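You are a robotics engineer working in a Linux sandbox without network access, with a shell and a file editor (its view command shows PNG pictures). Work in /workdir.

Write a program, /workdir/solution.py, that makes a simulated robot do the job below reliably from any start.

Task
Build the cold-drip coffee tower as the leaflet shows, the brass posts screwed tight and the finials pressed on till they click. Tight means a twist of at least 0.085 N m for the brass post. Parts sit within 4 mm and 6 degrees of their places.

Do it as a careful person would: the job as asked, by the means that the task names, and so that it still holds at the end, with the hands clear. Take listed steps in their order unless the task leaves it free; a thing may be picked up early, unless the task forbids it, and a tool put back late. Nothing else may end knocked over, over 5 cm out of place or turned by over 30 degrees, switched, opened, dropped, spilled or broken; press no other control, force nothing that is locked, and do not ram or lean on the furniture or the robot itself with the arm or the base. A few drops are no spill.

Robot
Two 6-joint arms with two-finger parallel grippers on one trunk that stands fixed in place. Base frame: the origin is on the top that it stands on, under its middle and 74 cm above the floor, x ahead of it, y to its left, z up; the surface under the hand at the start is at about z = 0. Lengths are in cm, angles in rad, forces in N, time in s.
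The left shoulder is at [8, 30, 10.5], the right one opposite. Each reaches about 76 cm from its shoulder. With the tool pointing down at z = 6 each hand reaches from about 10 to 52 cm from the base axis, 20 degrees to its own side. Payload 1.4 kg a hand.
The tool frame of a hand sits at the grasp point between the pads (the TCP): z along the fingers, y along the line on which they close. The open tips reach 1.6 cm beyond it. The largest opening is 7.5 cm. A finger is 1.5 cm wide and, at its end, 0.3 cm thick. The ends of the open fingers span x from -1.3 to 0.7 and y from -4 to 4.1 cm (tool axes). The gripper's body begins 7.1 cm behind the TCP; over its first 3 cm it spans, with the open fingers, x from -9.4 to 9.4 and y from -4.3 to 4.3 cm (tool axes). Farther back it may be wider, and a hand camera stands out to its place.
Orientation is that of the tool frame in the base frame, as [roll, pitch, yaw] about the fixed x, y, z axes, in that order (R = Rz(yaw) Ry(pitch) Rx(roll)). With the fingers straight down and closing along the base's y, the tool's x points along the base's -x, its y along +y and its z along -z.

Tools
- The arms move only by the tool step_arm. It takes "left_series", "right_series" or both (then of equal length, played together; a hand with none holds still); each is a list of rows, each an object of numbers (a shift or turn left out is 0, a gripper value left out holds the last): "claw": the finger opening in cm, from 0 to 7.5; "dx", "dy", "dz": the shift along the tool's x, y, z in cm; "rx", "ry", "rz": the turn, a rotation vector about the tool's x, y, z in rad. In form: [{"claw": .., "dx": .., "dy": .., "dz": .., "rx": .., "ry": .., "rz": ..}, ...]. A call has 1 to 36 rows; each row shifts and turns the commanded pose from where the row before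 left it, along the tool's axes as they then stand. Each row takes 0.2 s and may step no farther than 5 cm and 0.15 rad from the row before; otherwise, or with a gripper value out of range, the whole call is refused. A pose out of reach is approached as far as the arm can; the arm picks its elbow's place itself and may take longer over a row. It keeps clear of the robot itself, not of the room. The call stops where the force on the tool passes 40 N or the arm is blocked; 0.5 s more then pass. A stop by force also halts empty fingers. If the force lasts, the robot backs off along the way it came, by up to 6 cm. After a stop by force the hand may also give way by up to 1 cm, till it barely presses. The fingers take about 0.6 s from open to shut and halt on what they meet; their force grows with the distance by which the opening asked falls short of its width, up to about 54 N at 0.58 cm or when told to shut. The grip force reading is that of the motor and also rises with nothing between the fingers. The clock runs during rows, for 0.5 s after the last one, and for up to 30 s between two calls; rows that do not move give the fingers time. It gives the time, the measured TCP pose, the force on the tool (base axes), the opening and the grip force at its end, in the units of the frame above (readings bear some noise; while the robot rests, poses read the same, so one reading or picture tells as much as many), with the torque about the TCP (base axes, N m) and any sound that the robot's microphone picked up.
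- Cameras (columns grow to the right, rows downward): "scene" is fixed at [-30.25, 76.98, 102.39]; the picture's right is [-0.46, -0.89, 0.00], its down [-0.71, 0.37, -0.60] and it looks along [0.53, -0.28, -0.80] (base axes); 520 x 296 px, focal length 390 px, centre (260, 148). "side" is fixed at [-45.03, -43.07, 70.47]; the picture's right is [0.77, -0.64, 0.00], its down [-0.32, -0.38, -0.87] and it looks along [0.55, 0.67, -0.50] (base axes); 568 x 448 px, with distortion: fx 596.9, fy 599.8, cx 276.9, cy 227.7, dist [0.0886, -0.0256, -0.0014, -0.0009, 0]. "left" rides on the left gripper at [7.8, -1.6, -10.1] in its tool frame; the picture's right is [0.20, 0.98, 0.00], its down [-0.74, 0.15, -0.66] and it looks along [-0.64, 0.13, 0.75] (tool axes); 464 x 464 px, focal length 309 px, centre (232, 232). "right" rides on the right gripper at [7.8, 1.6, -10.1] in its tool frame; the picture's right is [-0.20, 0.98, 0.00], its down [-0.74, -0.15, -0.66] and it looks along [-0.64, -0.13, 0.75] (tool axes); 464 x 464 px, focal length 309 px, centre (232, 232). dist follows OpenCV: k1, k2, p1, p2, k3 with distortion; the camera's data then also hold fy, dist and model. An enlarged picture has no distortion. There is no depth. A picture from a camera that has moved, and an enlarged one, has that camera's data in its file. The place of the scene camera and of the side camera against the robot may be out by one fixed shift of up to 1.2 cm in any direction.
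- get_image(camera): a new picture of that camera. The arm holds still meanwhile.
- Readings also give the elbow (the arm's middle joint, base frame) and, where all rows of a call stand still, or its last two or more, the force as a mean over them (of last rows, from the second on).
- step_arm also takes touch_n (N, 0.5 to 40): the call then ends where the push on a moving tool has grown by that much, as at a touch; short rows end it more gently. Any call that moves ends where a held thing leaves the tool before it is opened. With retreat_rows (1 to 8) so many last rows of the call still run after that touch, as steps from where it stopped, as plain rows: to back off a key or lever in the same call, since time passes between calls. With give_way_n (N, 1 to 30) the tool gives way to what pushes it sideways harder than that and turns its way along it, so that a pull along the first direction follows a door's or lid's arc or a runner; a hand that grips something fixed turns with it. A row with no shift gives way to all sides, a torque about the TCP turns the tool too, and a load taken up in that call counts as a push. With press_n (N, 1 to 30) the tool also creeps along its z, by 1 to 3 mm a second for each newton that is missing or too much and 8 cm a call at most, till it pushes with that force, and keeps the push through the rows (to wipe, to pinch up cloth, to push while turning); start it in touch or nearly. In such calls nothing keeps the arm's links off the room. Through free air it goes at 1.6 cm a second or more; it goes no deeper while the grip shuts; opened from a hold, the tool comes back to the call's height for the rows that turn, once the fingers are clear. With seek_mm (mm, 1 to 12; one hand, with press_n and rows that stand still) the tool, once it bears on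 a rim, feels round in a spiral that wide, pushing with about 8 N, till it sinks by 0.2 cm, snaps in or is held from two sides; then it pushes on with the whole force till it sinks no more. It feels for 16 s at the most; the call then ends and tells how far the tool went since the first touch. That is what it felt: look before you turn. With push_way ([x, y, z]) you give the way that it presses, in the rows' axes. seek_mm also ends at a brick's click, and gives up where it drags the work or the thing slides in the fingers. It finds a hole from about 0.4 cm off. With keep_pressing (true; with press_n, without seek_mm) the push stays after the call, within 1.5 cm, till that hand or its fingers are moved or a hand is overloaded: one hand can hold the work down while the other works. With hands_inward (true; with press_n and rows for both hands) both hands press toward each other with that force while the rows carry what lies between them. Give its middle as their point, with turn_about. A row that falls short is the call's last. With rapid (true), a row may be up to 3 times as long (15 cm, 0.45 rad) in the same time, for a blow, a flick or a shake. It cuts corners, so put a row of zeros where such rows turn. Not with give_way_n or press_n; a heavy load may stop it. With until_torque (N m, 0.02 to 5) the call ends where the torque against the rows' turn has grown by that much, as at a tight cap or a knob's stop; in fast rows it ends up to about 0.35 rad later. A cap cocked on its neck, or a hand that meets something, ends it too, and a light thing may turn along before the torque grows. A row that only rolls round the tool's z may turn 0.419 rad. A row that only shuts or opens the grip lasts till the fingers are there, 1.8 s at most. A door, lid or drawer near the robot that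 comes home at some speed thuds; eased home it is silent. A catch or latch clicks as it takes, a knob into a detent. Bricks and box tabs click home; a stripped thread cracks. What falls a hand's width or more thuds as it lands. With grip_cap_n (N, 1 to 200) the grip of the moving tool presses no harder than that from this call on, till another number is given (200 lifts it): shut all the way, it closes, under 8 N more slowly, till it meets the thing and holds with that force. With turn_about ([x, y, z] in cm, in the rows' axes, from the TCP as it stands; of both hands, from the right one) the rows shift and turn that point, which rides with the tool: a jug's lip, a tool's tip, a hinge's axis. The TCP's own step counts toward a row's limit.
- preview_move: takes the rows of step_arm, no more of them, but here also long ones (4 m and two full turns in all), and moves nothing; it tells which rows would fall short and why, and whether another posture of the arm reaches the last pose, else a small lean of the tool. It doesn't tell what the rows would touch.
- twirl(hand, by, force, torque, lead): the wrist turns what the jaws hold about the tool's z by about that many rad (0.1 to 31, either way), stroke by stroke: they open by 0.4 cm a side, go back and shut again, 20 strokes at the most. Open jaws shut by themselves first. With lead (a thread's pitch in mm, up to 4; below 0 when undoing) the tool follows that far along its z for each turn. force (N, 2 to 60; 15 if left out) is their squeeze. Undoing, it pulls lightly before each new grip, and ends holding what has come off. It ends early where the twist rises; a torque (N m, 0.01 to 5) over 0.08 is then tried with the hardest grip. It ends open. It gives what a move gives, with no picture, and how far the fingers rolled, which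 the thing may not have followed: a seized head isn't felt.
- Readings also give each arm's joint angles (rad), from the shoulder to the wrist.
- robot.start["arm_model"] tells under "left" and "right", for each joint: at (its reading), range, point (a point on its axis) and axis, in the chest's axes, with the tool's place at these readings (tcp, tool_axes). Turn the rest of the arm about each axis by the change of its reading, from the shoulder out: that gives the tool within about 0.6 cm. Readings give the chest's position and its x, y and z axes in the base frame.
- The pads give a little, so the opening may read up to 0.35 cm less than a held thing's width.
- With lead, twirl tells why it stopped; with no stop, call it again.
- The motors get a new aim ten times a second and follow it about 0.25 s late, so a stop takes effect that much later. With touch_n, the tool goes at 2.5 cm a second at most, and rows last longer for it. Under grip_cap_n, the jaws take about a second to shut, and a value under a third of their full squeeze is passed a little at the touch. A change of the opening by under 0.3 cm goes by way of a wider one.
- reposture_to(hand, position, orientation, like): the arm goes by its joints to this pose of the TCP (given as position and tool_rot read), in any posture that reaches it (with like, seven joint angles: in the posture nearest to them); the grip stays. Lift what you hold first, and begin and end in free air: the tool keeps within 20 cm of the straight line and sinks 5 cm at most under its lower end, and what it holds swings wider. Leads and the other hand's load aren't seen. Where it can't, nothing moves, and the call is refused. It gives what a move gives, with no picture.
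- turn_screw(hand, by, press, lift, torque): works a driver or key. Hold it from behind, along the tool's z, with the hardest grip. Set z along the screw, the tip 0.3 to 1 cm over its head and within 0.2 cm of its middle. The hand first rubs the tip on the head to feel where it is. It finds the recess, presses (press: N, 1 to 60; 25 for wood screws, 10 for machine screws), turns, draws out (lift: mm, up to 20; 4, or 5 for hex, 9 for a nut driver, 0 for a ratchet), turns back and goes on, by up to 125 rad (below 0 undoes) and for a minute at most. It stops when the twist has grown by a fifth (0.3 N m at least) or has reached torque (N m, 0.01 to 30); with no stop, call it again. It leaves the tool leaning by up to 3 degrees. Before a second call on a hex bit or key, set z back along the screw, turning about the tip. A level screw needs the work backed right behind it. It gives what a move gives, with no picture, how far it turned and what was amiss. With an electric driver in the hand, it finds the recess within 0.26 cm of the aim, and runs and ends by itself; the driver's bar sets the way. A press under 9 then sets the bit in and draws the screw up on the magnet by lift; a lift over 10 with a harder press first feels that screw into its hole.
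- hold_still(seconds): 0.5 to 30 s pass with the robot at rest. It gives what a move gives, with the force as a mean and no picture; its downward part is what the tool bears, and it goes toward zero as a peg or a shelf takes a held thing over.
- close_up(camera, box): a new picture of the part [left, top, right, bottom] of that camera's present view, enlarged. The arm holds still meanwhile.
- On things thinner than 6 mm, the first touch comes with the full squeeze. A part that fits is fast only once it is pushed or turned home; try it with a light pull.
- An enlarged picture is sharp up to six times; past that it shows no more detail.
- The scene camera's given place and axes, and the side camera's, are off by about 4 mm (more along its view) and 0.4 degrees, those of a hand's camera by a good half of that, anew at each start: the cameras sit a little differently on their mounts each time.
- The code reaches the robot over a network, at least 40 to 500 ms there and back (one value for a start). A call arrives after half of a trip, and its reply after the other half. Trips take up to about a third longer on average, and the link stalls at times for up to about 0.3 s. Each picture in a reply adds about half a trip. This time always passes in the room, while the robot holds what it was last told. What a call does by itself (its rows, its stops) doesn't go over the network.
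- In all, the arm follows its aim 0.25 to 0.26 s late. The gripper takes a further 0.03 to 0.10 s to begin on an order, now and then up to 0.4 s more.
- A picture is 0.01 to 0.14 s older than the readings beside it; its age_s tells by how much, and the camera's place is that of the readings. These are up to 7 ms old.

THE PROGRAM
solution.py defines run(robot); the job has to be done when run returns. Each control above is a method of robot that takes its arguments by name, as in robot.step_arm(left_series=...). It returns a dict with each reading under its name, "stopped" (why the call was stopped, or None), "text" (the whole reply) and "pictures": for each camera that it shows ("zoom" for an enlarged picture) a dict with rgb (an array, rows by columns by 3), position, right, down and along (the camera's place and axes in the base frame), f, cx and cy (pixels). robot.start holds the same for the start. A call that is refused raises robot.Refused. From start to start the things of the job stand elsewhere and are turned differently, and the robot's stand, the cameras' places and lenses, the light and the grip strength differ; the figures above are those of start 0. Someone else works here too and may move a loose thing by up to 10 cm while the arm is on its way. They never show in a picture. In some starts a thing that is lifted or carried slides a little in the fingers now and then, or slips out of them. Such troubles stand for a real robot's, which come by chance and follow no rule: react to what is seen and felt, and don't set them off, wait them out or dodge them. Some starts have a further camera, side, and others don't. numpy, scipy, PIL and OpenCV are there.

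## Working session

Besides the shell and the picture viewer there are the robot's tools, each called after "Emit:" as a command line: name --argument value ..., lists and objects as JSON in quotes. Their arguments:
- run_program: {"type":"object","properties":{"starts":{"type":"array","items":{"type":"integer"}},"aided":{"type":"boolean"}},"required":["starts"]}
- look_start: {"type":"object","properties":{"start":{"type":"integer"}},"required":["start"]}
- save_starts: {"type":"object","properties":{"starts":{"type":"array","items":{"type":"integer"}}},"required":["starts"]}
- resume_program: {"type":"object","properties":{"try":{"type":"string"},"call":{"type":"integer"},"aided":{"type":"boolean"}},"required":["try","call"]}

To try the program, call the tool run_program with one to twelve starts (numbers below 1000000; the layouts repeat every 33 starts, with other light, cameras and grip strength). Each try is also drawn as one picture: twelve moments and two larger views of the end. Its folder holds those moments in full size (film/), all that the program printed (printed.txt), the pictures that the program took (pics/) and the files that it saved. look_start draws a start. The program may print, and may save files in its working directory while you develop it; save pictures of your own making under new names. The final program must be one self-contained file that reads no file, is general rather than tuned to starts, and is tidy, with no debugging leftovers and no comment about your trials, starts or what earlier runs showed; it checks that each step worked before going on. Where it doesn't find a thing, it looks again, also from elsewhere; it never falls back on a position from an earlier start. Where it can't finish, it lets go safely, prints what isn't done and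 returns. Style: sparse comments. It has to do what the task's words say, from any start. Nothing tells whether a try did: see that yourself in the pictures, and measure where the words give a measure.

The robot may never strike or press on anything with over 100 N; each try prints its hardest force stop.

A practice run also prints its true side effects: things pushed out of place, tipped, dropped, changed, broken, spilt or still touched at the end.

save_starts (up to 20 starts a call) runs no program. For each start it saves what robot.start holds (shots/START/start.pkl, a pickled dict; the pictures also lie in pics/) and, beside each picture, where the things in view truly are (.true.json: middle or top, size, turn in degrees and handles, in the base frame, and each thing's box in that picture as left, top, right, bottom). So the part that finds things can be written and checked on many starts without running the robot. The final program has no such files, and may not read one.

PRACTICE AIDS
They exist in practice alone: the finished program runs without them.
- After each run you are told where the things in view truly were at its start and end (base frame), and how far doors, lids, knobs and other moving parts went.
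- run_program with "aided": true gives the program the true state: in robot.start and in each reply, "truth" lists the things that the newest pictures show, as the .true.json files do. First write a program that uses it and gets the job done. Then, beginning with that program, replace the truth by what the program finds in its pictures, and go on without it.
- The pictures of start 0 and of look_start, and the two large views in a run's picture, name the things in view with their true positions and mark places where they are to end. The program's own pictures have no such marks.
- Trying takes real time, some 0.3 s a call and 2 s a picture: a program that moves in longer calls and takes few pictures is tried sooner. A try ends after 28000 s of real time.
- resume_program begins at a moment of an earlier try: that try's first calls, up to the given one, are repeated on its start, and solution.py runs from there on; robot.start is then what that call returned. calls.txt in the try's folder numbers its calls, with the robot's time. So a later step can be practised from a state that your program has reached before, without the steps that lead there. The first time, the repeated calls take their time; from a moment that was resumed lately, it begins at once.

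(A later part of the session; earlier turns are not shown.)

```bash
cd /workdir && sed -n 300,560p src/h_job.py
```

```text
        self.claw(arm, place.opening)
        arm.load, part.state = None, 'loose'
        if place.parent:
            self.base.loosen(spread(0.03, 0, 0, 0.2))
            part.way = place.way
            self.suppose_seated(part, place)
        elif lies(M):
            part.reset(None, frame(M[:3, :3], station.point), spread(1, 0.05, 0.5, 6))
        else:
            part.reset(None, at(place.offset, yaw_of(M)), spread(0.2 + place.tilt, 0.03, 0.3, 1.5))
        part.trusted = part.pose()
        self.rise(station)
        return part

    def holds_badly(self, arm):
        """Tells whether the load has slid so far that it is better taken anew."""
        return apply(inverse(arm.load.relative()), PINCH)[2] > GRIPS[arm.load.kind][0] + 2.1 and arm.load.kind != 'valve'

    def suppose_seated(self, part, place, doubt=1):
        yaw = yaw_of(inverse(place.parent.pose()) @ part.pose())
        part.reset(place.parent, at(place.offset, yaw), doubt * spread(0.15, 0.35, 2.5, 1))

    def find_tower(self, arm):
        self.base.loosen(spread(4, 0, 0, 8))
        for _ in range(3):
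            self.look(arm)
            if self.base.matched:
                return
            self.peek([arm], apply(self.base.pose(), SURFACE['base'][::7]), None, 60)

    def confirm(self, arm, part, place):
        """Checks by sight that a part sits in its place, unless nothing of it can be seen."""
        misses = 0
        for attempt in range(6):
            if attempt:
                self.suppose_seated(part, place, 1 + misses // 2)
                lines = self.view(part, 45)
            else:
                lines = self.look(arm)
            if part in lines:
                miss, tilt = part.relative()[:3, 3] - place.offset, tilt_of(part.relative()) * max(RADIUS[part.kind], 2) ** 0.5
                if lines[part].quality > 0.55 and norm(miss[:2]) < 0.36 and -0.4 < miss[2] < 0.33 and tilt < 5.5 * DEG:
                    return
                misses += 1
            if misses > 3 or misses > 1 and attempt == 5:
                part.state = 'loose'
                if not part.matched:
                    self.lose(part)
                raise Trouble(f'the {part.kind} does not sit in its place')
        self.suppose_seated(part, place)

    def settle(self, part, place, slack_):
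        """Takes into the estimate that a part rests in its place."""
        M = part.relative()
        miss = np.r_[M[:3, 3] - place.offset, np.cross(UP, M[:3, 2])[:2]]
        G = part.motion_against(place.parent, place.parent.pose() @ at(M[:3, 3]))[:5]
        self.est.measure(G, -miss, spread(slack_, 0.05, 0.4, 0)[:5])

    # -------- screwing

    def plan_strokes(self, post):
        """The station from which the post can be turned farthest, and the headings of a stroke."""
        best, least, place = None, np.inf, place_of(post)
        for arm in self.arms.values():
            space, point = self.space(arm, [post], True), place.point()
            for lean in LEANS[(LEANS >= 0) & (LEANS < 0.6)]:
                run, grip, extra = [], grip_of('brass', lean), 1.5 * lean + self.whim() + norm((point - arm.foot)[:2]) / 50
                for heading in bearing(arm.side, point) + np.arange(120, -121, -10) * DEG if extra - 3.6 < least else []:
                    q = space.aim(at(point, heading) @ grip)
                    run = run + [heading] if q is not None and slack(q) > 0.1 and space.clearance(q, place.opening) > 0.8 else []
                    cost = extra - min(len(run) * 10 * DEG, 3.6)
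                    if len(run) > 4 and cost < least:
                        start = best_of([Station(space, place, h, grip, point, 0.3 * (run[0] - h)) for h in run[::2]])
                        if start:
                            best, least = (start, np.array(run)), cost
        if not best:
            raise Trouble('no way to turn the brass post')
        return best

    def tighten(self, post):
        """Turns the post stroke by stroke till it stands firm against a steady twist. Returns the arm that did it."""
        def heading():
            return sweep.mean() + wrap(heading_of(arm.pose()) - sweep.mean())

        def turn_to(goal, sink=0.0, **options):
            headings = np.linspace(heading(), goal, int(abs(goal - heading()) / 0.15) + 2)[1:]
            return self.follow(arm, [at(place.point() - UP * sink, h) @ station.grip for h in headings], 4, 0.135, **options)

        def screw_to(goal, **options):
            """Returns the twist with which the post resists at the end, or infinity if that stopped the hand."""
            before = heading()
            stopped = turn_to(goal, 0.12, free=False, **options)
            post.turned += before - heading()
            return np.inf if stopped else arm.torque[2] + np.cross(arm.position() - place.point(), arm.force)[2] / 100

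        station, sweep = self.plan_strokes(post)
        arm, place, limit, resists, firm = station.arm, station.place, 0.13, False, 0
        self.reach_round(station, [q for h in sweep[::3] if (q := station.space.aim(at(place.point(), h) @ station.grip)) is not None])
        try:
            for _ in range(int(45 / np.ptp(sweep)) + 6):
                if not resists or heading() - sweep[-1] < 0.4:
                    turn_to(min(sweep[0], sweep[-1] + 1.2) if resists else sweep[0])
                self.claw(arm, 0, 200)
                if arm.width < 1.2:
                    raise Trouble('the fingers missed the brass post')
                if resists:  # the joints' friction can also stop a stroke
                    resists = np.median([screw_to(h, rest=2) for h in heading() - 0.05 * np.arange(1, 5)]) > FIRM
                    firm, limit = firm + resists, min(limit + 0.04, 0.25)
                    if resists and post.turned > 17 or firm > 3:
                        return arm
                resists = resists or screw_to(sweep[-1], until_torque=limit) > 0.9 * FIRM
                self.claw(arm, place.opening)
            raise Trouble('the brass post does not get tight')
        finally:
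            if arm.width < place.opening - 0.5:
                self.claw(arm, place.opening)
            turn_to(station.heading)
            self.rise(station)

    # -------- the steps

    def put_aside(self, arm):
        kind = arm.load.kind
        standing_up, laid_down = self.standing_places(kind, [arm], 14), self.lying_places(kind, [arm]) if kind in LYING else []
        for place in laid_down + standing_up if kind == 'valve' else arm.load.homes + standing_up + laid_down:
            if station := self.plan_delivery(arm, place):
                return self.set_down(station)
        raise Trouble(f'no place to put the {kind} down')

    def carry(self, sources, place):
        """Takes a part for the place. Tells whether it is now in the hand; if not, it was set down on the way there."""
        start, end = self.plan(sources, place)
        self.take(start)
        if end.place.parent:
            return True
        self.set_down(self.plan_delivery(start.arm, end.place) or end)
        return False

    def clear_behind(self, seat):
        """Brings parts forward that could not be reached well once the seat is filled."""
        coming = [seat.point() + SURFACE[seat.kind]]
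        for part in self.parts:
            movable = part.state == 'loose' and part.kind != 'valve' and not part.way and not part.fallen()
            if movable and 0 < self.access(part, coming) > self.access(part):
                for place in self.free_places(part.kind, self.nearest_arms(self.base)[:1])[:1]:
                    self.carry([place_of(part)], place)

    def fetch(self, seat):
        """Gets a part for the seat into a hand that can set it there."""
        for _ in range(5):
            self.search(lambda: not any(part.lost() and part.kind == seat.kind for part in self.parts), 10)
            if not self.search(lambda: self.loose(seat.kind)):
                self.setbacks += 4
                raise Trouble(f'the {seat.kind} is not found')
            parts = self.loose(seat.kind)
            groups = [[part] for part in parts if part.fallen()] + [[part for part in parts if not part.fallen()]]
            groups = [group for group in groups if group]
            parts = [part for part in parts if part.way] or groups[self.setbacks // 4 % len(groups)]
            if self.carry([place_of(part) for part in parts], seat):
                return
        raise Trouble(f'no way to carry the {seat.kind}')

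    def bring(self, seat):
        """Sets a part of the right kind on the seat. Returns it and the arm that did it."""
        if self.holder() and self.holder().load.kind != seat.kind:
            self.put_aside(self.holder())
        if not self.holder():
            if self.setbacks < 4:
                self.clear_behind(seat)
            self.fetch(seat)
        arm = self.holder()
        station = self.plan_delivery(arm, seat)
        if not station or self.holds_badly(arm) or self.setbacks % 4 == 3 and seat.kind != 'valve':
            self.put_aside(arm)
            raise Trouble(f'the {seat.kind} has to be taken anew')
        part = self.set_down(station)
        part.state = 'built'
        return part, arm

    def fit(self, seat):
        """Carries out one step of the leaflet, with new attempts where something goes wrong."""
        self.setbacks, self.daring, part = 0, 0, None
        while True:
            try:
                if not part or part.state != 'built':
                    part, arm = self.bring(seat)
                if part.kind != 'finial' and part.turned < 6:
                    self.confirm(arm, part, seat)
                if part.kind != 'brass':
                    return self.settle(part, seat, 0.1)
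                part.reset(self.base, at(seat.offset), spread(0.05, 0.2, 1, 0))
                arm = self.tighten(part)
                part.reset(self.base, at(seat.offset - UP * THREAD), spread(0.02, 0.05, 0.4, 0))
                self.base.loosen(spread(0.1, 0, 0, 1))
                return self.look(arm)
            except Trouble as trouble:
                self.setbacks += 1
                if self.setbacks > 15:
                    raise
                print(f'{trouble}; trying again')

    def inward(self, parent, z, play):
        """The shift that brings a seat towards the tower's axis, so that the offsets of stacked parts do not add up."""
        shift = (self.base.position() - apply(parent.pose(), UP * z)) * [1, 1, 0]
        return min(norm(shift), play) * unit(shift) @ parent.pose()[:3, :3]

    def seat_for(self, kind):
        """The next free seat for that kind of part."""
        if kind == 'brass':
            seats = [Place(kind, self.base, (*xy, 2.4 + THREAD)) for xy in BOLTS]
        elif kind == 'deck':
            seats = [Place(kind, self.base, (0, 0, 21.4 if self.built(kind) else 11.6))]
        else:
            below, z = RESTS_ON[kind]
            parents = sorted(self.built(below), key=lambda part: -part.position()[2])
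            seats = [Place(kind, parent, UP * z + self.inward(parent, z, PLAY.get(kind, 0)))
                     for parent in (parents if kind in ('black', 'finial') else parents[:1])]
        seats = [seat for seat in seats if all(norm(part.position() - seat.point()) > 2 for part in self.built(kind))]
        return max(seats, key=lambda seat: norm((seat.point() - self.nearest_arms(self.base)[0].foot)[:2]))

    def find_studs(self):
        for _ in range(6):
            if self.base.sharpest < 0.11:
                self.base.state = 'built'
                return
            if not self.search(lambda: self.base.state != 'missing'):
                break
            self.peek(self.arms.values(), np.c_[circle(6, 6), np.zeros(6)] + self.base.middle(), None, 36)
        raise Trouble('the studs of the base are not seen')

    def leave(self):
        """Lets go of whatever is held and takes both hands away from the tower."""
        for arm in self.arms.values():
            with contextlib.suppress(Trouble):
                if arm.load:
                    self.put_aside(arm)
            with contextlib.suppress(Trouble):
                self.make_way(arm, self.base.position() + np.array([(*p, z) for p in circle(8, 12) for z in range(0, 33, 4)]))


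RESTS_ON = {
    'beaker': ('base', 1.25), 'collar': ('beaker', 6.7), 'narrow': ('deck', -0.55), 'filter': ('narrow', 1.8),
    'spreader': ('narrow', 5.9), 'black': ('brass', 10.2), 'finial': ('black', 9.8), 'wide': ('deck', -0.62),
    'valve': ('wide', 0.3), 'lid': ('wide', 6.5),
}
PLAY = dict.fromkeys(('collar', 'narrow', 'spreader', 'wide', 'lid'), 0.07)
LEAFLET = [*['brass'] * 3, 'beaker', 'collar', 'deck', 'narrow', 'filter', 'spreader', *['black'] * 3, 'deck', *['finial'] * 3,
           'wide', 'valve', 'lid']


def run(robot):
    builder, steps = Builder(robot), list(LEAFLET)
    try:
        builder.survey()
        builder.find_studs()
        while steps:
            builder.fit(builder.seat_for(steps[0]))
            steps.pop(0)
    except Exception as trouble:
        print(f'Stopped: {trouble}. Not done: {", ".join(steps)}.')
    builder.leave()
```

```bash
cd /workdir && cat src/d_see.py src/e_plan.py
```

```text
# ---------------------------------------------------------------- finding things

# log(red / green), log(blue / green) and log(green), each against the table's: the mean and the spread
GLASS, STEEL = ((-0.11, 0.01, -0.28), (0.05, 0.07, 0.35)), ((0.01, -0.08, -0.25), (0.06, 0.16, 0.55))
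BRASS, WALNUT = ((0.36, -1.4, -0.55), (0.18, 0.45, 0.45)), ((0.43, -0.48, -0.6), (0.13, 0.16, 0.45))
COLOURS = {
    'base': WALNUT, 'deck': WALNUT, 'brass': BRASS, 'valve': BRASS, 'finial': BRASS, 'filter': STEEL, 'spreader': STEEL,
    'beaker': GLASS, 'narrow': GLASS, 'wide': GLASS, 'lid': ((0.24, -0.44, -0.07), (0.08, 0.14, 0.3)),
    'black': ((0.05, -0.05, -1.8), (0.25, 0.25, 0.5)), 'collar': ((0.03, -0.05, -1.1), (0.1, 0.18, 0.55)),
}
STANDS_AT = {'deck': 1.4, **{kind: place[2] for kind, place in RACK}}
STEP, CELL = 0.3, 16
CORNER = np.array([-10.0, -72.0])
CELLS = np.array(list(itertools.product(range(18), range(35))))
SPOTS = np.c_[CORNER + (CELLS + 0.5) * CELL * STEP, np.full(len(CELLS), 1.0)]
REACHED = (SPOTS[:, 0] > -5) & (np.min([norm(SPOTS[:, :2] - foot_of(side)[:2], axis=1) for side in SIDES], 0) < 68)


def tint(rgb):
    logs = np.log(rgb + 6)
    return np.stack([logs[..., 0] - logs[..., 1], logs[..., 2] - logs[..., 1], logs[..., 1]], -1)


def unhidden(X, eye, blocks, margin):
    clear = np.ones(len(X), bool)
    for block, M in blocks:
        A = inverse(M)
        clear[clear] = ~block.hides(apply(A, X[clear]), apply(A, eye), margin)
    return clear


def inner_points(kind):
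    _, _, z0, z1, r, _, bore, _ = max(SHAPES[kind], key=lambda s: s[4] * (s[3] - s[2] + s[4] + s[6]))
    if kind == 'valve':
        return np.outer([2, 3.5, 5, 6.5, 7.9, 8.6], UP)
    if z1 - z0 > r:
        return np.c_[circle(0.3 * r, 8), np.linspace(z0, z1, 10)[1:-1]]
    return np.c_[circle((r + max(bore, 0.3 * r)) / 2, 8), np.full(8, z1)]


def standing(z):
    return [at(UP * z)]


def lying(kind):
    """The poses in which a part may lie with its middle over the origin."""
    M = frame(ry(LYING[kind]), (-np.sin(LYING[kind]) * HEIGHT[kind] / 2, 0, lift_of(kind, LYING[kind])))
    return [frame(rz(yaw)) @ M for yaw in np.arange(0, 360, 4 if HEIGHT[kind] > 8 else 10) * DEG]


def rested(kind, M, props):
    """The pose into which a part settles from M on the table and on flat things, each given as x, y, radius and top."""
    X, middle = apply(M, SURFACE[kind]), apply(M, UP * HEIGHT[kind] / 2)
    floor = ((norm(X[:, None, :2] - props[:, :2], axis=2) < props[:, 2]) * props[:, 3]).max(1)
    slopes = np.arange(-0.4, 0.41, 0.025)[:, None] * unit(M[:2, 2]) * lies(M)
    lifts = (floor - X[:, 2] - slopes @ (X - middle)[:, :2].T).max(1)
    best = np.argmin(lifts + 0.1 * norm(slopes, axis=1))
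    return raised(about(middle, np.cross((*slopes[best], 0), UP)) @ M, lifts[best])


def peaks(scores, poses, count):
    """The best scores that stand out from their neighbours, each with its pose."""
    best = scores.max(0)
    index = np.argwhere((best > 0.25) & (best == cv2.dilate(best, np.ones((9, 9)))))
    index = index[np.argsort(-best[tuple(index.T)])[:count]]
    return [(best[i, j], at((*(CORNER + (i * STEP, j * STEP)), 0)) @ poses[np.argmax(scores[:, i, j])]) for i, j in index]


class Scan:
    """How well a part, at each point of the table, fits one picture."""

    def __init__(self, picture, blocks, table):
        self.picture, self.C = picture, picture.camera.pose()
        eye = self.C[:3, 3]
        pixels = np.stack(np.meshgrid(*[np.arange(0, n, 6) + 3.0 for n in picture.size]), -1)
        clear = unhidden(picture.on_plane(pixels.reshape(-1, 2), 1.0), eye, blocks, 0.2).reshape(pixels.shape[:2])
        self.clear = np.kron(clear, np.ones((6, 6), bool))[:picture.size[1], :picture.size[0]] & picture.known
        self.clear[[0, -1]] = self.clear[:, [0, -1]] = False
        uv, depth = picture.project(SPOTS, self.C)
        reach = 4 * picture.focal[0] / np.maximum(depth, 5)
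        near = (np.abs(uv - picture.size / 2) < picture.size / 2 + reach[:, None]).all(1)
        self.shown, self.tints = near & (depth > 5) & (depth < 0.3 * picture.focal[0]), tint(picture.smooth) - table

    def likeness(self, kind, x, y):
        mean, sigma = np.float32(COLOURS[kind])
        return np.exp(-0.3 * (((self.tints[y, x] - mean) / sigma) ** 2).sum(-1))

    def pixels(self, places, offsets):
        K = np.c_[np.diag(self.picture.focal), self.picture.centre]
        K = np.vstack([K, UP]) @ self.C[:3, :3].T
        h = np.float32(K @ (places - self.C[:3, 3]).T)[:, :, None] + np.float32(K @ offsets.T)[:, None]
        depth = np.maximum(h[2], 1)
        return [np.clip(h[k] / depth, 0, self.picture.size[k] - 1).astype(int) for k in (0, 1)]

    def colour(self, kind, places, offsets):
        x, y = self.pixels(places, offsets)
        seen = self.clear[y, x]
        return (self.likeness(kind, x, y) * seen).sum(1) / np.maximum(seen.sum(1), 0.6 * seen.shape[1])

    def scores(self, kind, poses, cells=REACHED):
        scores = np.zeros((len(poses), *(CELLS.max(0) + 1) * CELL), np.float32)
        grid, inner = np.array(list(itertools.product(range(CELL), repeat=2))), [apply(M, inner_points(kind)) for M in poses]
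        for cell in CELLS[cells & self.shown]:
            index = cell * CELL + grid
            places = np.c_[CORNER + index * STEP, np.zeros(len(index))]
            if len(poses) > 1 and self.colour(kind, places, apply(poses[0], [UP * HEIGHT[kind] / 2])).max() < 0.15:
                continue
            for layer, M, offsets in zip(scores, poses, inner):
                colour = self.colour(kind, places, offsets)
                likely = colour > 0.2
                if likely.any():
                    layer[tuple(index[likely].T)] = self.edges(kind, places[likely], M) * np.sqrt(colour[likely])
        return scores

    def edges(self, kind, places, M):
        middle = places.mean(0)
        eye = apply(inverse(M), self.C[:3, 3] - middle)
        X, way = outline(kind, eye, norm(eye), 0.12 * max(RADIUS[kind], 2) + 0.1)
        shown = ~hidden_by(kind, X, eye) & (norm(X[:, :2], axis=1) > 6 if RADIUS[kind] > 6 else True)
        X, way = apply(M, X[shown]), way[shown] @ M[:3, :3].T
        along = self.picture.project(middle + X + 0.01 * way, self.C)[0] - self.picture.project(middle + X, self.C)[0]
        scale = 2 ** int(np.clip(np.log2(STEP * self.picture.focal[0] / norm(eye) / 1.6), 0, 2))
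        maps = self.picture.edge_maps(scale)
        x, y = self.pixels(places, X)
        seen = self.clear[y, x]
        strength = maps[direction_bin(along[:, ::-1] * [-1, 1]), np.minimum(y // scale, maps.shape[1] - 1),
                        np.minimum(x // scale, maps.shape[2] - 1)]
        return (strength * seen).sum(1) / np.maximum(seen.sum(1), 0.75 * len(X))

    def propped(self, kind, M, props):
        """The best score and pose, if any, of a part that seems to be on the table at M but rests on other things."""
        middle, found = apply(M, UP * HEIGHT[kind] / 2), []
        ray, shifts = self.C[:3, 3] - middle, np.array(box(range(-7, 8), range(-7, 8), [0])) * STEP
        for lift, turn in itertools.product((0.8, 1.6, 2.4), np.r_[-16:17:4, 164:197:4] * DEG if lies(M) else [0]):
            N = rested(kind, at(ray * [1, 1, 0] * lift / ray[2]) @ about(middle, UP * turn) @ M, props)
            if abs(apply(N, UP * HEIGHT[kind] / 2)[2] - middle[2] - lift) < 0.6:
                scores = self.edges(kind, shifts, N) * np.sqrt(self.colour(kind, shifts, apply(N, inner_points(kind))))
                found.append((scores.max(), at(shifts[np.argmax(scores)]) @ N))
        return sorted(found, key=lambda pair: -pair[0])[:1]

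    def rack_poses(self, members):
        """The best fitting pose of the rack with these (kind, place) on it."""
        scores = {kind: self.scores(kind, standing(STANDS_AT[kind])) for kind in {kind for kind, _ in members}}
        maps = {kind: cv2.dilate(layers[0], np.ones((2, 2))) for kind, layers in scores.items()}
        poses = np.array([peak @ at((0, 0, 0), yaw) @ at((-place[0], -place[1], 0)) for kind, place in members
                          for _, peak in peaks(scores[kind], standing(0), 4) for yaw in np.arange(0, 360, 2) * DEG])
        if not len(poses):
            return []
        total = 0
        for kind, place in members:
            index = np.round(((poses @ np.r_[place, 1])[:, :2] - CORNER) / STEP).astype(int)
            total = total + maps[kind][tuple(np.clip(index, 0, np.array(maps[kind].shape) - 1).T)]
        return [poses[np.argmax(total)]] if total.max() > 0.25 * len(members) else []


# ---------------------------------------------------------------- keeping clear

def surface(kind):
    rings = []
    for x, y, z0, z1, r0, r1, bore, _ in SHAPES[kind]:
        wall = [(r0 + (r1 - r0) * u, z0 + (z1 - z0) * u) for u in np.linspace(0, 1, int(z1 - z0 + 1.9))]
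        top = [(r, z1) for r in np.arange(bore, r1 - 0.2, 1.3)]
        rings += [np.c_[[x, y] + circle(r, n), np.full(n, z)] for r, z in wall + top for n in [int(6 * r + 5)]]
    return np.vstack(rings)


def hull_of(kind):
    return Block([(*p, z) for s in SHAPES[kind] for z in s[2:4] for p in s[:2] + circle(s[4] * 1.02, 16)])


SURFACE, HULL = {kind: surface(kind) for kind in SHAPES}, {kind: hull_of(kind) for kind in SHAPES}
PLATES = np.array([(x, y * s, 0.5) for x in range(2, 10) for y in range(20, 41) for s in (1, -1)], float)
MAST_BALLS = np.array([(*p, z, 0.9) for r, z in ((4.7, 1), (4.7, 2.5), (4.7, 4), (3.6, 6), (2.6, 8)) for p in circle(r, 22)]
                      + [(*p, 3.0) for p in np.linspace((1, 0, 8), (-16, 0, 55), 40)] + [(*p, 2.5) for p in MAST[2].samples])
PROBES = np.array([(0, 0, 8), (9, 0, -11), (-9, 0, -7), (0, 7, 0), (0, -7, 0)], float)
FOLDED = np.array([0, -0.15, -0.85, 1.25, 0, 0])
PARKS = [np.array([swing, *fold, 0, 0]) for swing in np.arange(-105, 106, 15) * DEG
         for fold in (FOLDED[1:4], (-0.2, -0.2, 1.4), (-0.3, 0.15, 1.4), (-0.6, 0.2, 1.3))]
ROOMY, FAR, CRUISE = 1.8, 5.0, 7.4
FINGER_BALLS = np.array([(-0.3, 0.1, -1.15, 2.25), (-5.9, 1.75, -5.95, 2.35), (-0.3, 1.5, -5.6, 2.3)])
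FOOT_LINE, UPPER_LINE = np.linspace((0, -7.1, -6.7), (0, 7.1, -6.7), 8), np.linspace((-0.6, 0, -0.4), (-3.3, 0, 26), 14)


def room_to_self(side, q, width):
    """How far the hand is from where the robot stops it short of its own foot and upper arm."""
    frames, finger = links(side, q), FINGER_BALLS + (0, width / 2, 0, 0)
    balls = np.vstack([finger, finger * (1, -1, 1, 1), (8.8, -1.9 * SIDES[side], -10.7, 2.35)])
    own = np.vstack([foot_of(side) + FOOT_LINE, apply(frames[1], UPPER_LINE)])
    gaps = norm(apply(frames[6], balls[:, :3])[:, None] - own, axis=2) - balls[:, 3:]
    return min(gaps[:, :len(FOOT_LINE)].min() - 3.4, gaps[:, len(FOOT_LINE):].min() - 4.25)


def robot_points(blocks):
    return np.vstack([apply(M, block.samples) for block, M in blocks])


class Space:
    """What one arm has to keep clear of: the things, the table, the rest of the robot and the fence."""

    def __init__(self, arm, things, robot, fence, spare, daring):
        self.arm, self.side, self.spare = arm, arm.side, spare
        self.fence, self.daring = fence - (0, 0, daring), daring
        self.points = np.vstack([things, robot, MAST_BALLS[:, :3]])
        self.radii = np.r_[np.zeros(len(things)), np.full(len(robot), 2.0), MAST_BALLS[:, 3]]
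        self.squares = (self.points ** 2).sum(1)
        self.stand, self.offsets = arm.errors(links(arm.side, arm.q))
        self.to_arm = inverse(self.stand)

    def frames(self, q):
        return [self.stand @ M for M in links(self.side, q + self.offsets)]

    def aim(self, M):
        q = joints_for(self.side, self.to_arm @ M)
        return None if q is None or leeway(q - self.offsets) < self.spare else q - self.offsets

    def body(self, q):
        """Points on the moving pieces of the arm."""
        pieces = arm_blocks(self.side, self.frames(q), OPEN)
        return robot_points(pieces[:-4] + pieces[-3:])

    def rooms(self, q, width, load=None, ground=0.0):
        """How far the arm and its load, a (kind, pose in the tool's frame), are from things, fence and ground."""
        frames = self.frames(q)
        pieces = arm_blocks(self.side, frames, width)
        hand = pieces[:-4] + ([(HULL[load[0]], frames[6] @ load[1])] if load else [])
        pieces, least = hand + pieces[-3:], min(room_to_self(self.side, q, width) - 0.3 + 0.2 * self.daring, FAR)
        corners = [apply(M, block.corners) for block, M in pieces]
        beyond = (np.vstack(corners)[:, :2] @ self.fence[:, :2].T + self.fence[:, 2]).max()
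        centres = np.array([M[:3, :3] @ block.centre + M[:3, 3] for block, M in pieces])
        squares = self.squares - 2 * centres @ self.points.T + (centres ** 2).sum(1)[:, None]
        for k, (block, M) in enumerate(pieces):
            near = np.flatnonzero(squares[k] < (block.radius + least + 3) ** 2)
            if len(near):
                least = min(least, (block.distance((self.points[near] - M[:3, 3]) @ M[:3, :3]) - self.radii[near]).min())
        if load:
            own = np.vstack([self.arm.foot - np.outer(range(-2, 10, 2), UP), apply(frames[1], np.outer(range(4, 28, 3), UP))])
            least = min(least, HULL[load[0]].distance(apply(inverse(hand[-1][1]), own)).min() - 5)
        return np.array([least, 6.5 - beyond, np.vstack(corners[:-3] + corners[-1:])[:, 2].min() - ground])

    def clearance(self, *posture):
        return self.rooms(*posture).min()

    def column(self, M, pivot, heights, plumb):
        """Tool poses and joint angles straight up from M. Above plumb the tool may lean about pivot to stay in reach."""
        way, lean = [], 0.0
        for height in heights:
            while (q := self.aim(pose := raised(about(pivot, -lean * M[:3, 1]) @ M, height))) is None:
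                lean += 3 * DEG
                if height <= plumb or lean > 40 * DEG:
                    return None
            way.append((pose, q))
        return way

    def route(self, goal, width, load=None, ground=0.0):
        """A clear path from where the arm stands, as a list of joint angles, or None."""
        def probes(q):
            return apply(links(self.side, q)[6], PROBES)

        def gap(a, b):
            return norm(a - b, axis=-1).max(-1)

        def spare(q):
            if leeway(q) < min(leeway(start) - 0.02, 0) or any(travel(q, bad) < berth for bad, berth in refused):
                return -1
            needed = np.full(3, ROOMY)
            for rooms, p in ends:
                away = gap(probes(q), p)
                needed = np.minimum(needed, np.maximum(rooms + 0.15 * away, np.minimum(rooms + (0.6 * away, 0, 0), 0.4)) - 0.3)
            return (self.rooms(q, width, load, ground) - needed).min()

        def free(a, b):
            length = sum(itertools.starmap(gap, itertools.pairwise(probes(q) for q in np.linspace(a, b, 5)))) + 1e-6
            if length > 8 and spare((a + b) / 2) < 0:
                return False
            u = 0.5 / length
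            while u < 1:
                room = spare(a + u * (b - a))
                if room < 0:
                    return False
                u += (room + 0.9) / length
            return True

        def shortened(path):
            for i, j in sorted(itertools.combinations(range(len(path)), 2), key=lambda pair: pair[0] - pair[1]):
                if j > i + 1 and free(path[i], path[j]):
                    return shortened(path[:i + 1] + path[j:])
            return path

        start = self.arm.q
        refused = [(bad, min(0.2, 0.8 * travel(start, bad), 0.8 * travel(goal, bad))) for bad in self.arm.refused]
        ends = [(self.rooms(q, width, load, ground), probes(q)) for q in (start, goal)]
        if ends[1][0][0] < 0:
            return None
        if free(start, goal):
            return [start, goal]
        rng, trees = np.random.default_rng(0), [[[start]], [[goal]]]
        for turn in range(700):
            tree, other = trees[turn % 2], trees[1 - turn % 2]
            stem = tree[rng.integers(len(tree))] if turn % 3 else [start + rng.random() * (goal - start)]
            q = self.near(stem[-1], rng, 3 + 14 * rng.random())
            if q is None or spare(q) < 0.2:
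                continue
            stem = min(tree, key=lambda path: travel(path[-1], q))
            if free(stem[-1], q):
                tree.append(stem + [q])
                link = min(other, key=lambda path: travel(path[-1], q))
                if free(q, link[-1]):
                    path = tree[-1] + link[::-1]
                    return shortened(path[::-1] if turn % 2 else path)
        return None

    def near(self, q, rng, distance):
        """A random pose near that of q, mostly higher up and nearer to the foot."""
        M = self.frames(q)[6]
        inward = unit((self.arm.foot - M[:3, 3]) * [1, 1, 0])
        shift = distance * (0.55 * rng.normal(size=3) + 0.6 * UP + 0.3 * inward)
        M = at(shift) @ about(M[:3, 3], UP * rng.normal() * distance * 0.025) @ M
        way = self.column(about(M[:3, 3], M[:3, 1] * rng.normal() * distance * 0.015) @ M, M[:3, 3], [0], -1)
        return way and way[0][1]


def leeway(q):
    """How far the joints are from their limits, from a stretched arm and from postures where two axes fall in line."""
    pitch = q[1] + q[2]
    wrist = 2 + UPPER_ARM * np.sin(q[1]) + FOREARM @ (np.cos(pitch), 0, np.sin(pitch)) + WRIST * np.cos(pitch + q[3])
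    return min(slack(q), (wrist - 5.8) / 20, 1.41 - abs(q[4]), 0.7 * (q[2] + 1.23))


def travel(a, b):
    return norm((a - b) * [1.3, 1.3, 1, 0.7, 0.6, 0.5])


def paced(side, path, step, turn):
    """Joint angles, one for each row, at most step cm and turn rad apart and slower where a leg begins and ends.

    Each leg of the path is given by its end or by all of its points."""
    rows, last = [], path[0]
    for leg in path[1:]:
        leg = np.vstack([last, leg]) if np.ndim(leg) == 2 else np.linspace(last, leg, 9)
        poses = [links(side, q)[6] for q in leg]
        steps = [max(norm(B[:3, 3] - A[:3, 3]) / step, norm(rotvec(A[:3, :3].T @ B[:3, :3])) / turn, 1e-6)
                 for A, B in itertools.pairwise(poses)]
        total = sum(steps)
        shares = np.r_[0.5, np.ones(int(total)), 0.5, 0.2] if total > 0.6 else np.ones(1)
        marks = np.cumsum(shares) / shares.sum() * total
        rows += list(np.array([np.interp(marks, np.r_[0, np.cumsum(steps)], angles) for angles in leg.T]).T)
        last = leg[-1]
    return rows
```

```bash
cd /workdir && cat dev/wrap.py dev/lk.py dev/mk.py dev/keep.sh dev/sum.sh dev/mocks.sh
```

```text
# ======== development wrapper ========
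import pickle, sys, time, traceback, io, os, json
np.set_printoptions(precision=2, suppress=True, linewidth=200)
_G = globals()
CFG = dict(until=99, resume=None, views=True, calls=1000, pics=290, cpu=420); _T0 = [0]
#CFG#
_NAMES={'tall glass beaker':'beaker','beaker collar':'collar','narrow coffee glass':'narrow','stemmed steel filter':'filter','steel drip spreader':'spreader','wide water glass':'wide','wooden water lid':'lid','brass drip valve':'valve','round deck':'deck','black post':'black','brass post':'brass','brass finial':'finial'}
class _P(pickle.Pickler):
    def persistent_id(s, o):
        if isinstance(o, type) and _G.get(o.__name__) is o and o.__module__ == Bench.__module__: return o.__name__
        if isinstance(o, Spy): return '@robot'
class _U(pickle.Unpickler):
    robot = None
    def persistent_load(s, n): return s.robot if n == '@robot' else _G[n]
def _dump(o, f):
    with open(f, 'wb') as h: _P(h).dump(o)
def _load(f, robot=None):
    u = _U(open(f, 'rb')); u.robot = robot; return u.load()
_LOG = [None]
def log(*a):
    if _LOG[0] is None: _LOG[0] = open('log.txt', 'w', buffering=1)
    _print(*a, file=_LOG[0])
_print = print
def print(*a):
    log('##', *a)
class Spy:
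    def __init__(s, robot):
        s.r, s.start, s.Refused, s.n, s.t, s.truth, s.pics = robot, robot.start, robot.Refused, 0, 0, None, 0
    def __getattr__(s, name):
        def f(**kw):
            if s.n > CFG['calls'] or s.pics > CFG['pics'] or time.process_time() - _T0[0] > CFG['cpu']: raise KeyError('dev cap')
            r = getattr(s.r, name)(**kw); s.n += 1
            if 'time_s' in r: s.t = r['time_s']
            if name in ('get_image', 'close_up'): s.truth = r.get('truth'); s.pics += 1
            else:
                side = 'left' if 'left_series' in kw else 'right'
                extra = [l for l in r["text"].split("\n") if l and "joints allow" not in l and not l.startswith(('right_', 'left_', 'chest', 'time', 'truth'))]
                rows = kw.get(side + '_series', [])
                log(f'   {s.n} t{s.t:.0f} {name[:4]} {side[0]} n{len(rows)}', 'claw %.1f' % rows[0]['claw'] if rows and 'claw' in rows[0] else '', {k: v for k, v in kw.items() if 'series' not in k} or '',
                    r[side + '_position'], 'F', r[side + '_contact_force'], 'Tz', r[side + '_wrist_torque'][2], 'w', r[side + '_width'], r[side + '_finger_force'], r['stopped'] or '', ' | '.join(extra)[:300])
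            return r
        return f
def _draw(pic, lines, blocks=()):
    sc = 1.5 if pic.size.max() < 700 else 1
    im = cv2.resize(pic.rgb[:, :, ::-1], None, fx=sc, fy=sc, interpolation=cv2.INTER_CUBIC)
    im = np.ascontiguousarray(np.clip(255 * (np.clip(im, 0, 255) / 255.) ** 0.75, 0, 255).astype(np.uint8))
    for l in lines:
        for x, y in l.uv: cv2.circle(im, (int((x * sc - .5) * 16), int((y * sc - .5) * 16)), 9, (0, 255, 0) if l.quality > .42 else (0, 0, 255), -1, cv2.LINE_AA, 4)
        cv2.putText(im, '%s %.2f' % (l.part.kind[:5], l.quality), tuple(int(v) for v in np.clip(l.uv.max(0) * sc, 0, im.shape[1] - 70)), 0, 0.4, (255, 255, 0), 1)
    return im
def _true(b, part):
    c = [t for t in b.robot.truth or [] if _NAMES.get(t['name']) == part.kind]
    c = [(norm(np.array(t['centre']) - apply(part.pose(), UP * (HEIGHT[part.kind] if part.kind != 'base' else 0) / 2)), t) for t in c]
    return min(c, key=lambda a: a[0])[1] if c else None
Picture.__getstate__ = lambda s: {k: v for k, v in s.__dict__.items() if k not in ('rgb', 'smooth', 'levels', 'known')}
def _ps(s, d): s.__dict__.update(d); s.known = np.ones(s.size[::-1], bool)
Picture.__setstate__ = _ps
def _pc(s):
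    o = Picture.__new__(Picture); o.__dict__.update(s.__dict__); return o
Picture.__copy__ = _pc
_MOVES = []
_rows = Arm.rows
def rows(a, path):
    out = _rows(a, path); a.dbg = (a.q.copy(), np.array(path), joints_for(a.side, a.command)); return out
Arm.rows = rows
_play = Bench.play
def play(b, arm, path, *a, **k):
    out = _play(b, arm, path, *a, **k)
    _MOVES.append(dict(n=b.robot.n, side=arm.side, q0=arm.dbg[0], path=arm.dbg[1][-4:], cmd=arm.dbg[2], q=arm.q.copy(), F=arm.force, free=k.get('free', True), rest=k.get('rest', 0), stopped=out, load=arm.load and arm.load.kind, play=arm.play, expected=arm.expected, reading=arm.reading, moves=arm.free_moves)); arm.dbg = None
    return out
Bench.play = play
_study = Bench.study
def study(b, name, data, wary=False):
    if CFG['views']:
        os.makedirs('looks', exist_ok=True)
        _dump((b, name, dict(data, rgb=None) if name in SIDES else data, b.robot.pics, b.robot.truth), 'looks/%04d.pkl' % b.robot.n)
    t0 = time.process_time(); out = _study(b, name, data, wary)
    if out is None:
        log(f'   {b.robot.n} look {name} WARY'); return None
    log(f'   {b.robot.n} look {name} f{data["f"]:.0f} cpu{time.process_time() - t0:.1f}', ' '.join('%s%s:%.2f/%d' % (p.kind[:5], p.state[0].upper(), l.quality, 100 * len(l.uv) / l.whole) for p, l in out.items()) or 'REJECTED', 'MISSING' if b.missing() else '', *[p.kind for p in b.missing()])
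    for p in out:
        if p.state == 'held' and (t := _true(b, p)): log('      held est-true', p.middle() - t['centre'], 'tilt est %.1f true' % (tilt_of(p.pose()) / DEG), t['tilt'], 'true', t['centre'])
    if CFG['views']:
        os.makedirs('views', exist_ok=True)
        cv2.imwrite('views/%04d.jpg' % b.robot.n, _draw(Picture(b.cameras[name], data), out.values()), [cv2.IMWRITE_JPEG_QUALITY, 80])
    return out
Bench.study = study
def _say(x):
    if isinstance(x, Station): return 'St(%s %s h%.0f lean%.0f cost%.1f at %s)' % (x.arm.side[0], x.place.kind, wrap(x.heading) / DEG, np.arctan2(levelled(x.grip)[0, 2], -x.grip[2, 2]) / DEG, x.price, x.point) + (' tilt%.0f' % (x.place.tilt / DEG) if x.place.tilt else '')
    if isinstance(x, Place): return 'Place(%s %s)' % (x.kind, x.point())
    if isinstance(x, Part): return 'Part(%s %s tilt %.1f)' % (x.kind, x.position(), tilt_of(x.pose()) / DEG)
    if isinstance(x, Arm): return x.side
    if isinstance(x, (float, np.floating)): return '%.2f' % x
    if isinstance(x, tuple) and isinstance(x[-1], np.ndarray): return _say(x[0]) + str(x[1][[0, -1]] / DEG)
    if isinstance(x, (list, tuple)) and x and isinstance(x[0], Station): return '[%s .. %s]' % (_say(x[0]), _say(x[-1]))
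    if isinstance(x, list) and x and isinstance(x[0], Place): return _say(x[0])
    if isinstance(x, (bool, int, str, type(None))) or isinstance(x, np.ndarray) and x.size < 4: return str(x)
    return ''
def _trace(cls, name, after=None):
    f = getattr(cls, name)
    def g(b, *a, **k):
        t0 = time.process_time()
        if after is not _off: log(f' > {name}', *map(_say, a))
        out = f(b, *a, **k)
        if after: log(f' < {name}', _say(out), after(b, *a), 'cpu%.1f' % (time.process_time() - t0))
        return out
    setattr(cls, name, g)
def _off(b, st, *a):
    p = st.arm.load
    return 'off %s h %.2f tilt %.1f' % (p.position() - st.place.point(), b.height_over(st), tilt_of(p.pose()) / DEG) if p else ''
for _n in ('take', 'set_down', 'tighten', 'put_aside', 'find_tower', 'peek', 'lose', 'press_home', 'carry'): _trace(Builder, _n)
for _n in ('line_up', 'lower', 'twist'): _trace(Builder, _n, _off)
for _n in ('plan', 'plan_strokes'): _trace(Builder, _n, lambda *a: '')
_trace(Builder, 'confirm', lambda b, arm, p, pl, *a: 'miss %s tilt %.1f' % (p.relative()[:3, 3] - pl.offset, tilt_of(p.relative()) / DEG))
_take = Builder.take
_DROP = dict(steps=set(), k=-1)
def take(b, station):
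    _take(b, station)
    if CFG.get('real') or _DROP['k'] not in _DROP['steps'] or station.place.kind != LEAFLET[_DROP['k']]: return
    _DROP['steps'].discard(_DROP['k']); arm = station.arm; part = arm.load; rng = np.random.default_rng(b.robot.n)
    space, load = b.space(arm), (part.kind, part.relative())
    spots = [s for s in b.free_spots(5, [arm]) if s[0] > 17][:8] or b.free_spots(2, [arm])
    for _ in range(3000):
        tilt = rng.uniform(*{'finial': (70, 110), 'filter': (100, 140)}.get(part.kind, (50, 90))) * DEG
        N = at(spots[rng.integers(len(spots))] + UP * rng.uniform(4, 9), rng.uniform(0, 6.3)) @ frame(ry(tilt) @ rz(rng.uniform(0, 6.3))) @ at(-UP * HEIGHT[part.kind] / 2)
        q = space.aim(N @ inverse(load[1]))
        if q is not None and abs((N @ inverse(load[1]))[2, 1]) < 0.5 and space.clearance(q, 7.5, load) > 1.2:
            try: b.go(arm, q); break
            except Trouble: pass
    log('INJECT', part.kind, part.middle(), 'tilt %.0f' % (tilt_of(part.pose()) / DEG))
    b.claw(arm, min(arm.width + 2.5, 7.5)); b.call('hold_still', seconds=1.5)
    load, arm.load = arm.load, None
    way = b.space(arm, spare=0).column(arm.pose(), arm.position(), [3, 7], -1)
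    if way: b.follow(arm, [p for p, _ in way])
    b.claw(arm, 0); arm.load = load; b.check_load(arm)
Builder.take = take
_go = Bench.go
def go(b, arm, goal, opening=None):
    if not (CFG.get('real') and arm.load and _DROP['k'] in _DROP['steps'] and arm.load.kind == LEAFLET[_DROP['k']]): return _go(b, arm, goal, opening)
    _DROP['steps'].discard(_DROP['k']); rng = np.random.default_rng(b.robot.n + _DROP['S'])
    u = [0, rng.uniform(0.1, 0.9), 1][rng.choice(3, p=CFG['real'])]
    path = b.space(arm).route(goal, arm.width, (arm.load.kind, arm.load.relative()), b.ground())
    if u and path:
        k = u * (len(path) - 1); b.play(arm, path[1:int(k) + 1] + [path[int(k)] + (k % 1) * (path[int(np.ceil(k))] - path[int(k)])])
    log('INJECT', arm.load.kind, arm.load.position(), 'u %.2f' % u)
    b.claw(arm, min(arm.width + 0.8, 7.5)); b.call('hold_still', seconds=1.5)
    b.check_load(arm, True)
Bench.go = go
def run(robot):
    if CFG.get('drops'):
        S = int(os.getcwd().split('start')[-1].split('_')[0]); rng = np.random.default_rng(S); _DROP['S'] = S
        kinds = rng.choice(CFG.get('kinds') or list(LYING), CFG['drops'], replace=False)
        _DROP['steps'] = {int(rng.choice([i for i, x in enumerate(LEAFLET) if x == k])) for k in kinds}
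    spy = Spy(robot); steps = list(LEAFLET); b = None
    try:
        if CFG['resume']:
            S = int(os.getcwd().split('start')[-1].split('_')[0]); run_, k = CFG['resume'][S]
            b, steps, spy.n = _load('/workdir/runs/%03d_start%d/ck%02d.pkl' % (run_, S, k), spy)
        else:
            b = Builder(spy); b.survey(); b.find_studs()
            log('SURVEY', spy.n, 't', spy.t, 'pics', spy.pics, 'cpu %.0f' % time.process_time(), *[_say(p) for p in b.parts], 'yaw %.1f' % (yaw_of(b.base.pose()) / DEG))
        while True:
            k = len(LEAFLET) - len(steps)
            _dump((b, steps, spy.n), 'ck%02d.pkl' % k)
            if not steps or k >= CFG['until']: break
            log(f'STEP {k} {steps[0]} call {spy.n} t {spy.t} cpu {time.process_time():.0f}')
            _DROP['k'] = k; b.fit(b.seat_for(steps[0])); steps.pop(0)
    except (Trouble, robot.Refused) as trouble:
        log(traceback.format_exc()); _print('Stopped:', trouble)
    except Exception:
        log(traceback.format_exc()); _print(traceback.format_exc()[-300:])
    try:
        if b and CFG['until'] > 20: b.leave()
    except Exception: log(traceback.format_exc())
    try:
        if b and spy.truth:
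            T = {(t['name'], *t['centre']): t for c in b.cameras for t in robot.get_image(camera=c)['truth']}.values()
            o = np.round(b.base.position()[:2] * 2 - (0.0, 0)) / 2
            log('TRUE', o, *['%s %+.0f%+.0f z%.1f%s |' % (_NAMES[t['name']][:3], *(10 * (np.array(t['centre'][:2]) - o)), t['centre'][2], ' t%d' % t['tilt'] if t['tilt'] else '') for t in sorted(T, key=lambda t: t['centre'][2]) if t['name'] in _NAMES and norm(t['centre'][:2] - o) < 2])
    except Exception: log(traceback.format_exc())
    pickle.dump(_MOVES, open('moves.pkl', 'wb'))
    log('END', len(LEAFLET) - len(steps), 'calls', spy.n, 't', spy.t, 'cpu %.0f' % time.process_time())
    _print('steps', len(LEAFLET) - len(steps), 'calls', spy.n, 'pics', spy.pics, 'cpu %.0f' % time.process_time())
"""offline access to the looks of a run"""
import sys,os,glob,pickle
_src=''.join(open(f).read() for f in sorted(glob.glob('/workdir/src/[a-z]_*.py')))+open('/workdir/dev/wrap.py').read().replace('#CFG#','CFG.update(views=False)')
open('/tmp/lk_sol.py','w').write(_src);exec(compile(_src,'/tmp/lk_sol.py','exec'))
_LOG[0]=open('/dev/null','w');print=_print
def _fill(b):
    for a in b.arms.values(): a.refused=getattr(a,'refused',[])
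    b.daring=getattr(b,"daring",0);b.decoys=getattr(b,"decoys",[])
    for p in b.parts+[b.rack]:
        if not hasattr(p,"ray"):
            p.ray,p.handled=None,False;p.trusted=p.pose() if p.ever_seen else None
            if p.ever_seen and p.state!="held": b.known_free+=list(p.position()[:2]+circle(max(RADIUS[p.kind],4),8))
            if p is b.rack and p.ever_seen: p.state="loose"
class Dummy: n=0;pics=0;truth=None
def look_at(f):
    b,name,data,k,truth=_load(f,Dummy());d=os.path.dirname(os.path.dirname(f));n=int(os.path.basename(f)[:4])
    if data['rgb'] is None: data['rgb']=cv2.imread(sorted((p for p in glob.glob(d+'/pics/*.png') if '/000_' not in p),key=lambda p:int(os.path.basename(p).split('_')[0]))[k-1])[:,:,::-1].copy()
    b.robot.truth=truth;_fill(b)
    return b,name,data
import sys,glob
src=''.join(open(f).read() for f in sorted(glob.glob('/workdir/src/[a-z]_*.py')))
if sys.argv[1:]!=['final']: src+=open('/workdir/dev/wrap.py').read().replace('#CFG#','CFG.update(%s)'%','.join(sys.argv[1:]))
compile(src,'solution.py','exec');open('/workdir/solution.py','w').write(src);print(len(src.split('\n')),'lines')
#!/bin/bash
# keep.sh NNN: copy what matters of a run to data/
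for d in /workdir/runs/$1_start*; do s=${d##*start}; mkdir -p /workdir/data/$1/$s; cp -rl $d/{looks,pics,views,log.txt,moves.pkl} $d/ck*.pkl /workdir/data/$1/$s/ 2>/dev/null; done
#!/bin/bash
for d in /workdir/data/$1/*/; do echo "== $(basename $d) $(grep ^END $d/log.txt)"; awk '/^STEP/{st=$2} /^##/{k=st" "substr($0,4,100); sub(/; trying again/,"",k); c[k]++; if(c[k]==1) o[n++]=k} /leant on/{l++} /heard: /{if($0!~/snap/){match($0,/heard: [a-z, ]*/); h=h" ["st" "substr($0,RSTART+7,RLENGTH-7)"]"}} END{for(i=0;i<n&&i<7;i++) print "  ",c[o[i]]"x", o[i]; if(l||h) print "   leant",l+0,h}' $d/log.txt; done
#!/bin/bash
# mocks.sh RUN S...
export OMP_NUM_THREADS=1; r=$1; shift
printf "%s\n" "$@" | xargs -P2 -n1 timeout 280 python /workdir/dev/mock.py $r 2>&1 | cut -c1-330
```

```bash
cd /workdir && sed -n 1,200p src/a_geom.py
```

```text
"""Builds the cold-drip coffee tower.

Every part is a known solid of revolution. One Kalman filter holds the poses of the parts, the cameras and the
errors of both arms, and is corrected by matching the parts' outlines to edges in the pictures. Each part is
looked at, gripped, lined up by sight over its seat, set down by feel and checked. Lengths are in cm.
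"""
import contextlib
import copy
import functools
import itertools

import cv2
import numpy as np
from numpy.linalg import norm
from scipy.linalg import block_diag
from scipy.optimize import linear_sum_assignment
from scipy.spatial import ConvexHull, KDTree
from scipy.spatial.transform import Rotation

DEG = np.pi / 180
UP = np.array([0.0, 0.0, 1.0])


# ---------------------------------------------------------------- rigid motions

def rot(vector):
    return cv2.Rodrigues(np.array(vector, float))[0]


def rotvec(R):
    return Rotation.from_matrix(R).as_rotvec()


def rx(a):
    c, s = np.cos(a), np.sin(a)
    return np.array([[1, 0, 0], [0, c, -s], [0, s, c]])


def ry(a):
    c, s = np.cos(a), np.sin(a)
    return np.array([[c, 0, s], [0, 1, 0], [-s, 0, c]])


def rz(a):
    c, s = np.cos(a), np.sin(a)
    return np.array([[c, -s, 0], [s, c, 0], [0, 0, 1]])


def frame(R=np.eye(3), p=(0, 0, 0)):
    M = np.eye(4)
    M[:3, :3], M[:3, 3] = R, p
    return M


def at(p, yaw=0.0):
    return frame(rz(yaw), p)


def inverse(M):
    return frame(M[:3, :3].T, -M[:3, :3].T @ M[:3, 3])


def apply(M, X):
    return np.asarray(X, float) @ M[:3, :3].T + M[:3, 3]


def raised(M, height):
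    return frame(M[:3, :3], M[:3, 3] + UP * height)


def about(point, vector):
    R = rot(vector)
    return frame(R, point - R @ point)


def between(A, B, u):
    return frame(A[:3, :3] @ rot(u * rotvec(A[:3, :3].T @ B[:3, :3])), A[:3, 3] + u * (B[:3, 3] - A[:3, 3]))


def skew(p):
    return np.array([[0, -p[2], p[1]], [p[2], 0, -p[0]], [-p[1], p[0], 0]])


def adjoint(M):
    """Carries a small motion (shift, turn) from the frame M to the frame that M is given in."""
    A = np.zeros((6, 6))
    A[:3, :3] = A[3:, 3:] = M[:3, :3]
    A[:3, 3:] = skew(M[:3, 3]) @ M[:3, :3]
    return A


def wrap(angle, period=2 * np.pi):
    return (angle + period / 2) % period - period / 2


def yaw_of(M):
    return np.arctan2(M[1, 0], M[0, 0])


def tilt_of(M):
    return np.arccos(np.clip(M[2, 2], -1, 1))


def lies(M):
    return tilt_of(M) > 60 * DEG


def unit(v):
    return v / (norm(v, axis=-1, keepdims=True) + 1e-12)


def circle(radius, count):
    a = np.arange(count) * 2 * np.pi / count
    return radius * np.c_[np.cos(a), np.sin(a)]


# ---------------------------------------------------------------- the arms

SIDES = {'left': 1, 'right': -1}
WRIST_TO_TOOL = np.array([[0, 0, 1.0], [0, 1, 0], [-1, 0, 0]])
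TCP_OFFSET = np.array([4.4, 0, 16.63])
UPPER_ARM, FOREARM, WRIST = 26.4, np.array([24.5, 0, 6.0]), 7.4
LIMITS = np.array([[-2.58, 2.58], [-1.535, 2.059], [-1.535, 1.483], [-1.535, 1.535], [-1.535, 1.535], [-2.059, 2.059]])
OPEN, PINCH = 7.5, (-0.1, 0, 0.8)


def foot_of(side):
    return np.array([6, 30.0 * SIDES[side], 10.5])


def links(side, q):
    """The frames of the six joints and of the tool."""
    turns = (rz(q[0]), ry(q[1]), ry(q[2]), ry(q[3]), rz(q[4]), rx(q[5]), WRIST_TO_TOOL)
    shifts = (foot_of(side), (2, 0, 0), (0, 0, UPPER_ARM), FOREARM, (WRIST, 0, 0), (0, 0, 0), WRIST_TO_TOOL @ TCP_OFFSET)
    return list(itertools.accumulate(map(frame, turns, shifts), np.matmul))


def joint_twists(frames):
    axes = np.array([M[:3, k] for M, k in zip(frames, (2, 1, 1, 1, 2, 0))])
    return np.c_[np.cross([M[:3, 3] for M in frames[:6]], axes), axes].T


def joints_for(side, M):
    """The joint angles that put the tool at M, or None."""
    w = M[:3, 3] - M[:3, :3] @ TCP_OFFSET - foot_of(side)
    swing = np.arctan2(w[1], w[0])
    N = rz(-swing) @ M[:3, :3] @ WRIST_TO_TOOL.T
    pitch = np.arctan2(-N[2, 0], N[0, 0])
    u, v = np.hypot(w[0], w[1]) - 2 - WRIST * np.cos(pitch), w[2] + WRIST * np.sin(pitch)
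    d = np.hypot(u, v)
    c = (UPPER_ARM ** 2 + d * d - FOREARM @ FOREARM) / (2 * UPPER_ARM * d)
    if abs(c) > 1:
        return None
    shoulder = np.arctan2(u, v) - np.arccos(c)
    fore = np.arctan2(UPPER_ARM * np.cos(shoulder) - v, u - UPPER_ARM * np.sin(shoulder)) + np.arctan2(FOREARM[2], FOREARM[0])
    return np.array([swing, shoulder, fore - shoulder, pitch - fore, np.arcsin(np.clip(N[1, 0], -1, 1)),
                     np.arctan2(-N[1, 2], N[1, 1])])


def slack(q):
    return -1.0 if q is None else min((q - LIMITS[:, 0]).min(), (LIMITS[:, 1] - q).min())


def hand_pose(p, heading, lean):
    """The tool at p with its closing line level and its fingers leaning towards heading."""
    return frame(rz(heading) @ ry(np.pi / 2 - lean) @ WRIST_TO_TOOL, p)


def heading_of(M):
    return np.arctan2(-M[0, 1], M[1, 1])


def bearing(side, p):
    return np.arctan2(*(np.asarray(p)[:2] - foot_of(side)[:2])[::-1])


class Block:
    """A convex piece of the robot or the room."""

    def __init__(self, corners):
        self.corners = np.array(corners, float)
        hull = ConvexHull(self.corners)
        self.corners, self.planes = self.corners[hull.vertices], np.unique(np.round(hull.equations, 5), axis=0)
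        self.centre = (self.corners.min(0) + self.corners.max(0)) / 2
        self.radius = norm(self.corners - self.centre, axis=1).max()
        edges = np.vstack([np.linspace(*hull.points[face[[k, k - 1]]], 20) for face in hull.simplices for k in range(3)])
        self.samples = edges[np.unique(np.round(edges / 2.5), axis=0, return_index=True)[1]]

    def distance(self, X):
        return (X @ self.planes[:, :3].T + self.planes[:, 3]).max(1)

    def hides(self, X, eye, margin):
        a = X @ self.planes[:, :3].T + self.planes[:, 3] - margin
        b = self.planes[:, :3] @ eye + self.planes[:, 3] - margin
        if b.max() < 1:
            return np.zeros(len(X), bool)
        with np.errstate(all='ignore'):
            t = a / (a - b)
        enter, leave = np.where(a > 0, t, 0).max(1), np.where(b > 0, t, 1).min(1)
        return (enter < leave) & ~((a > 0) & (b > 0)).any(1)
```

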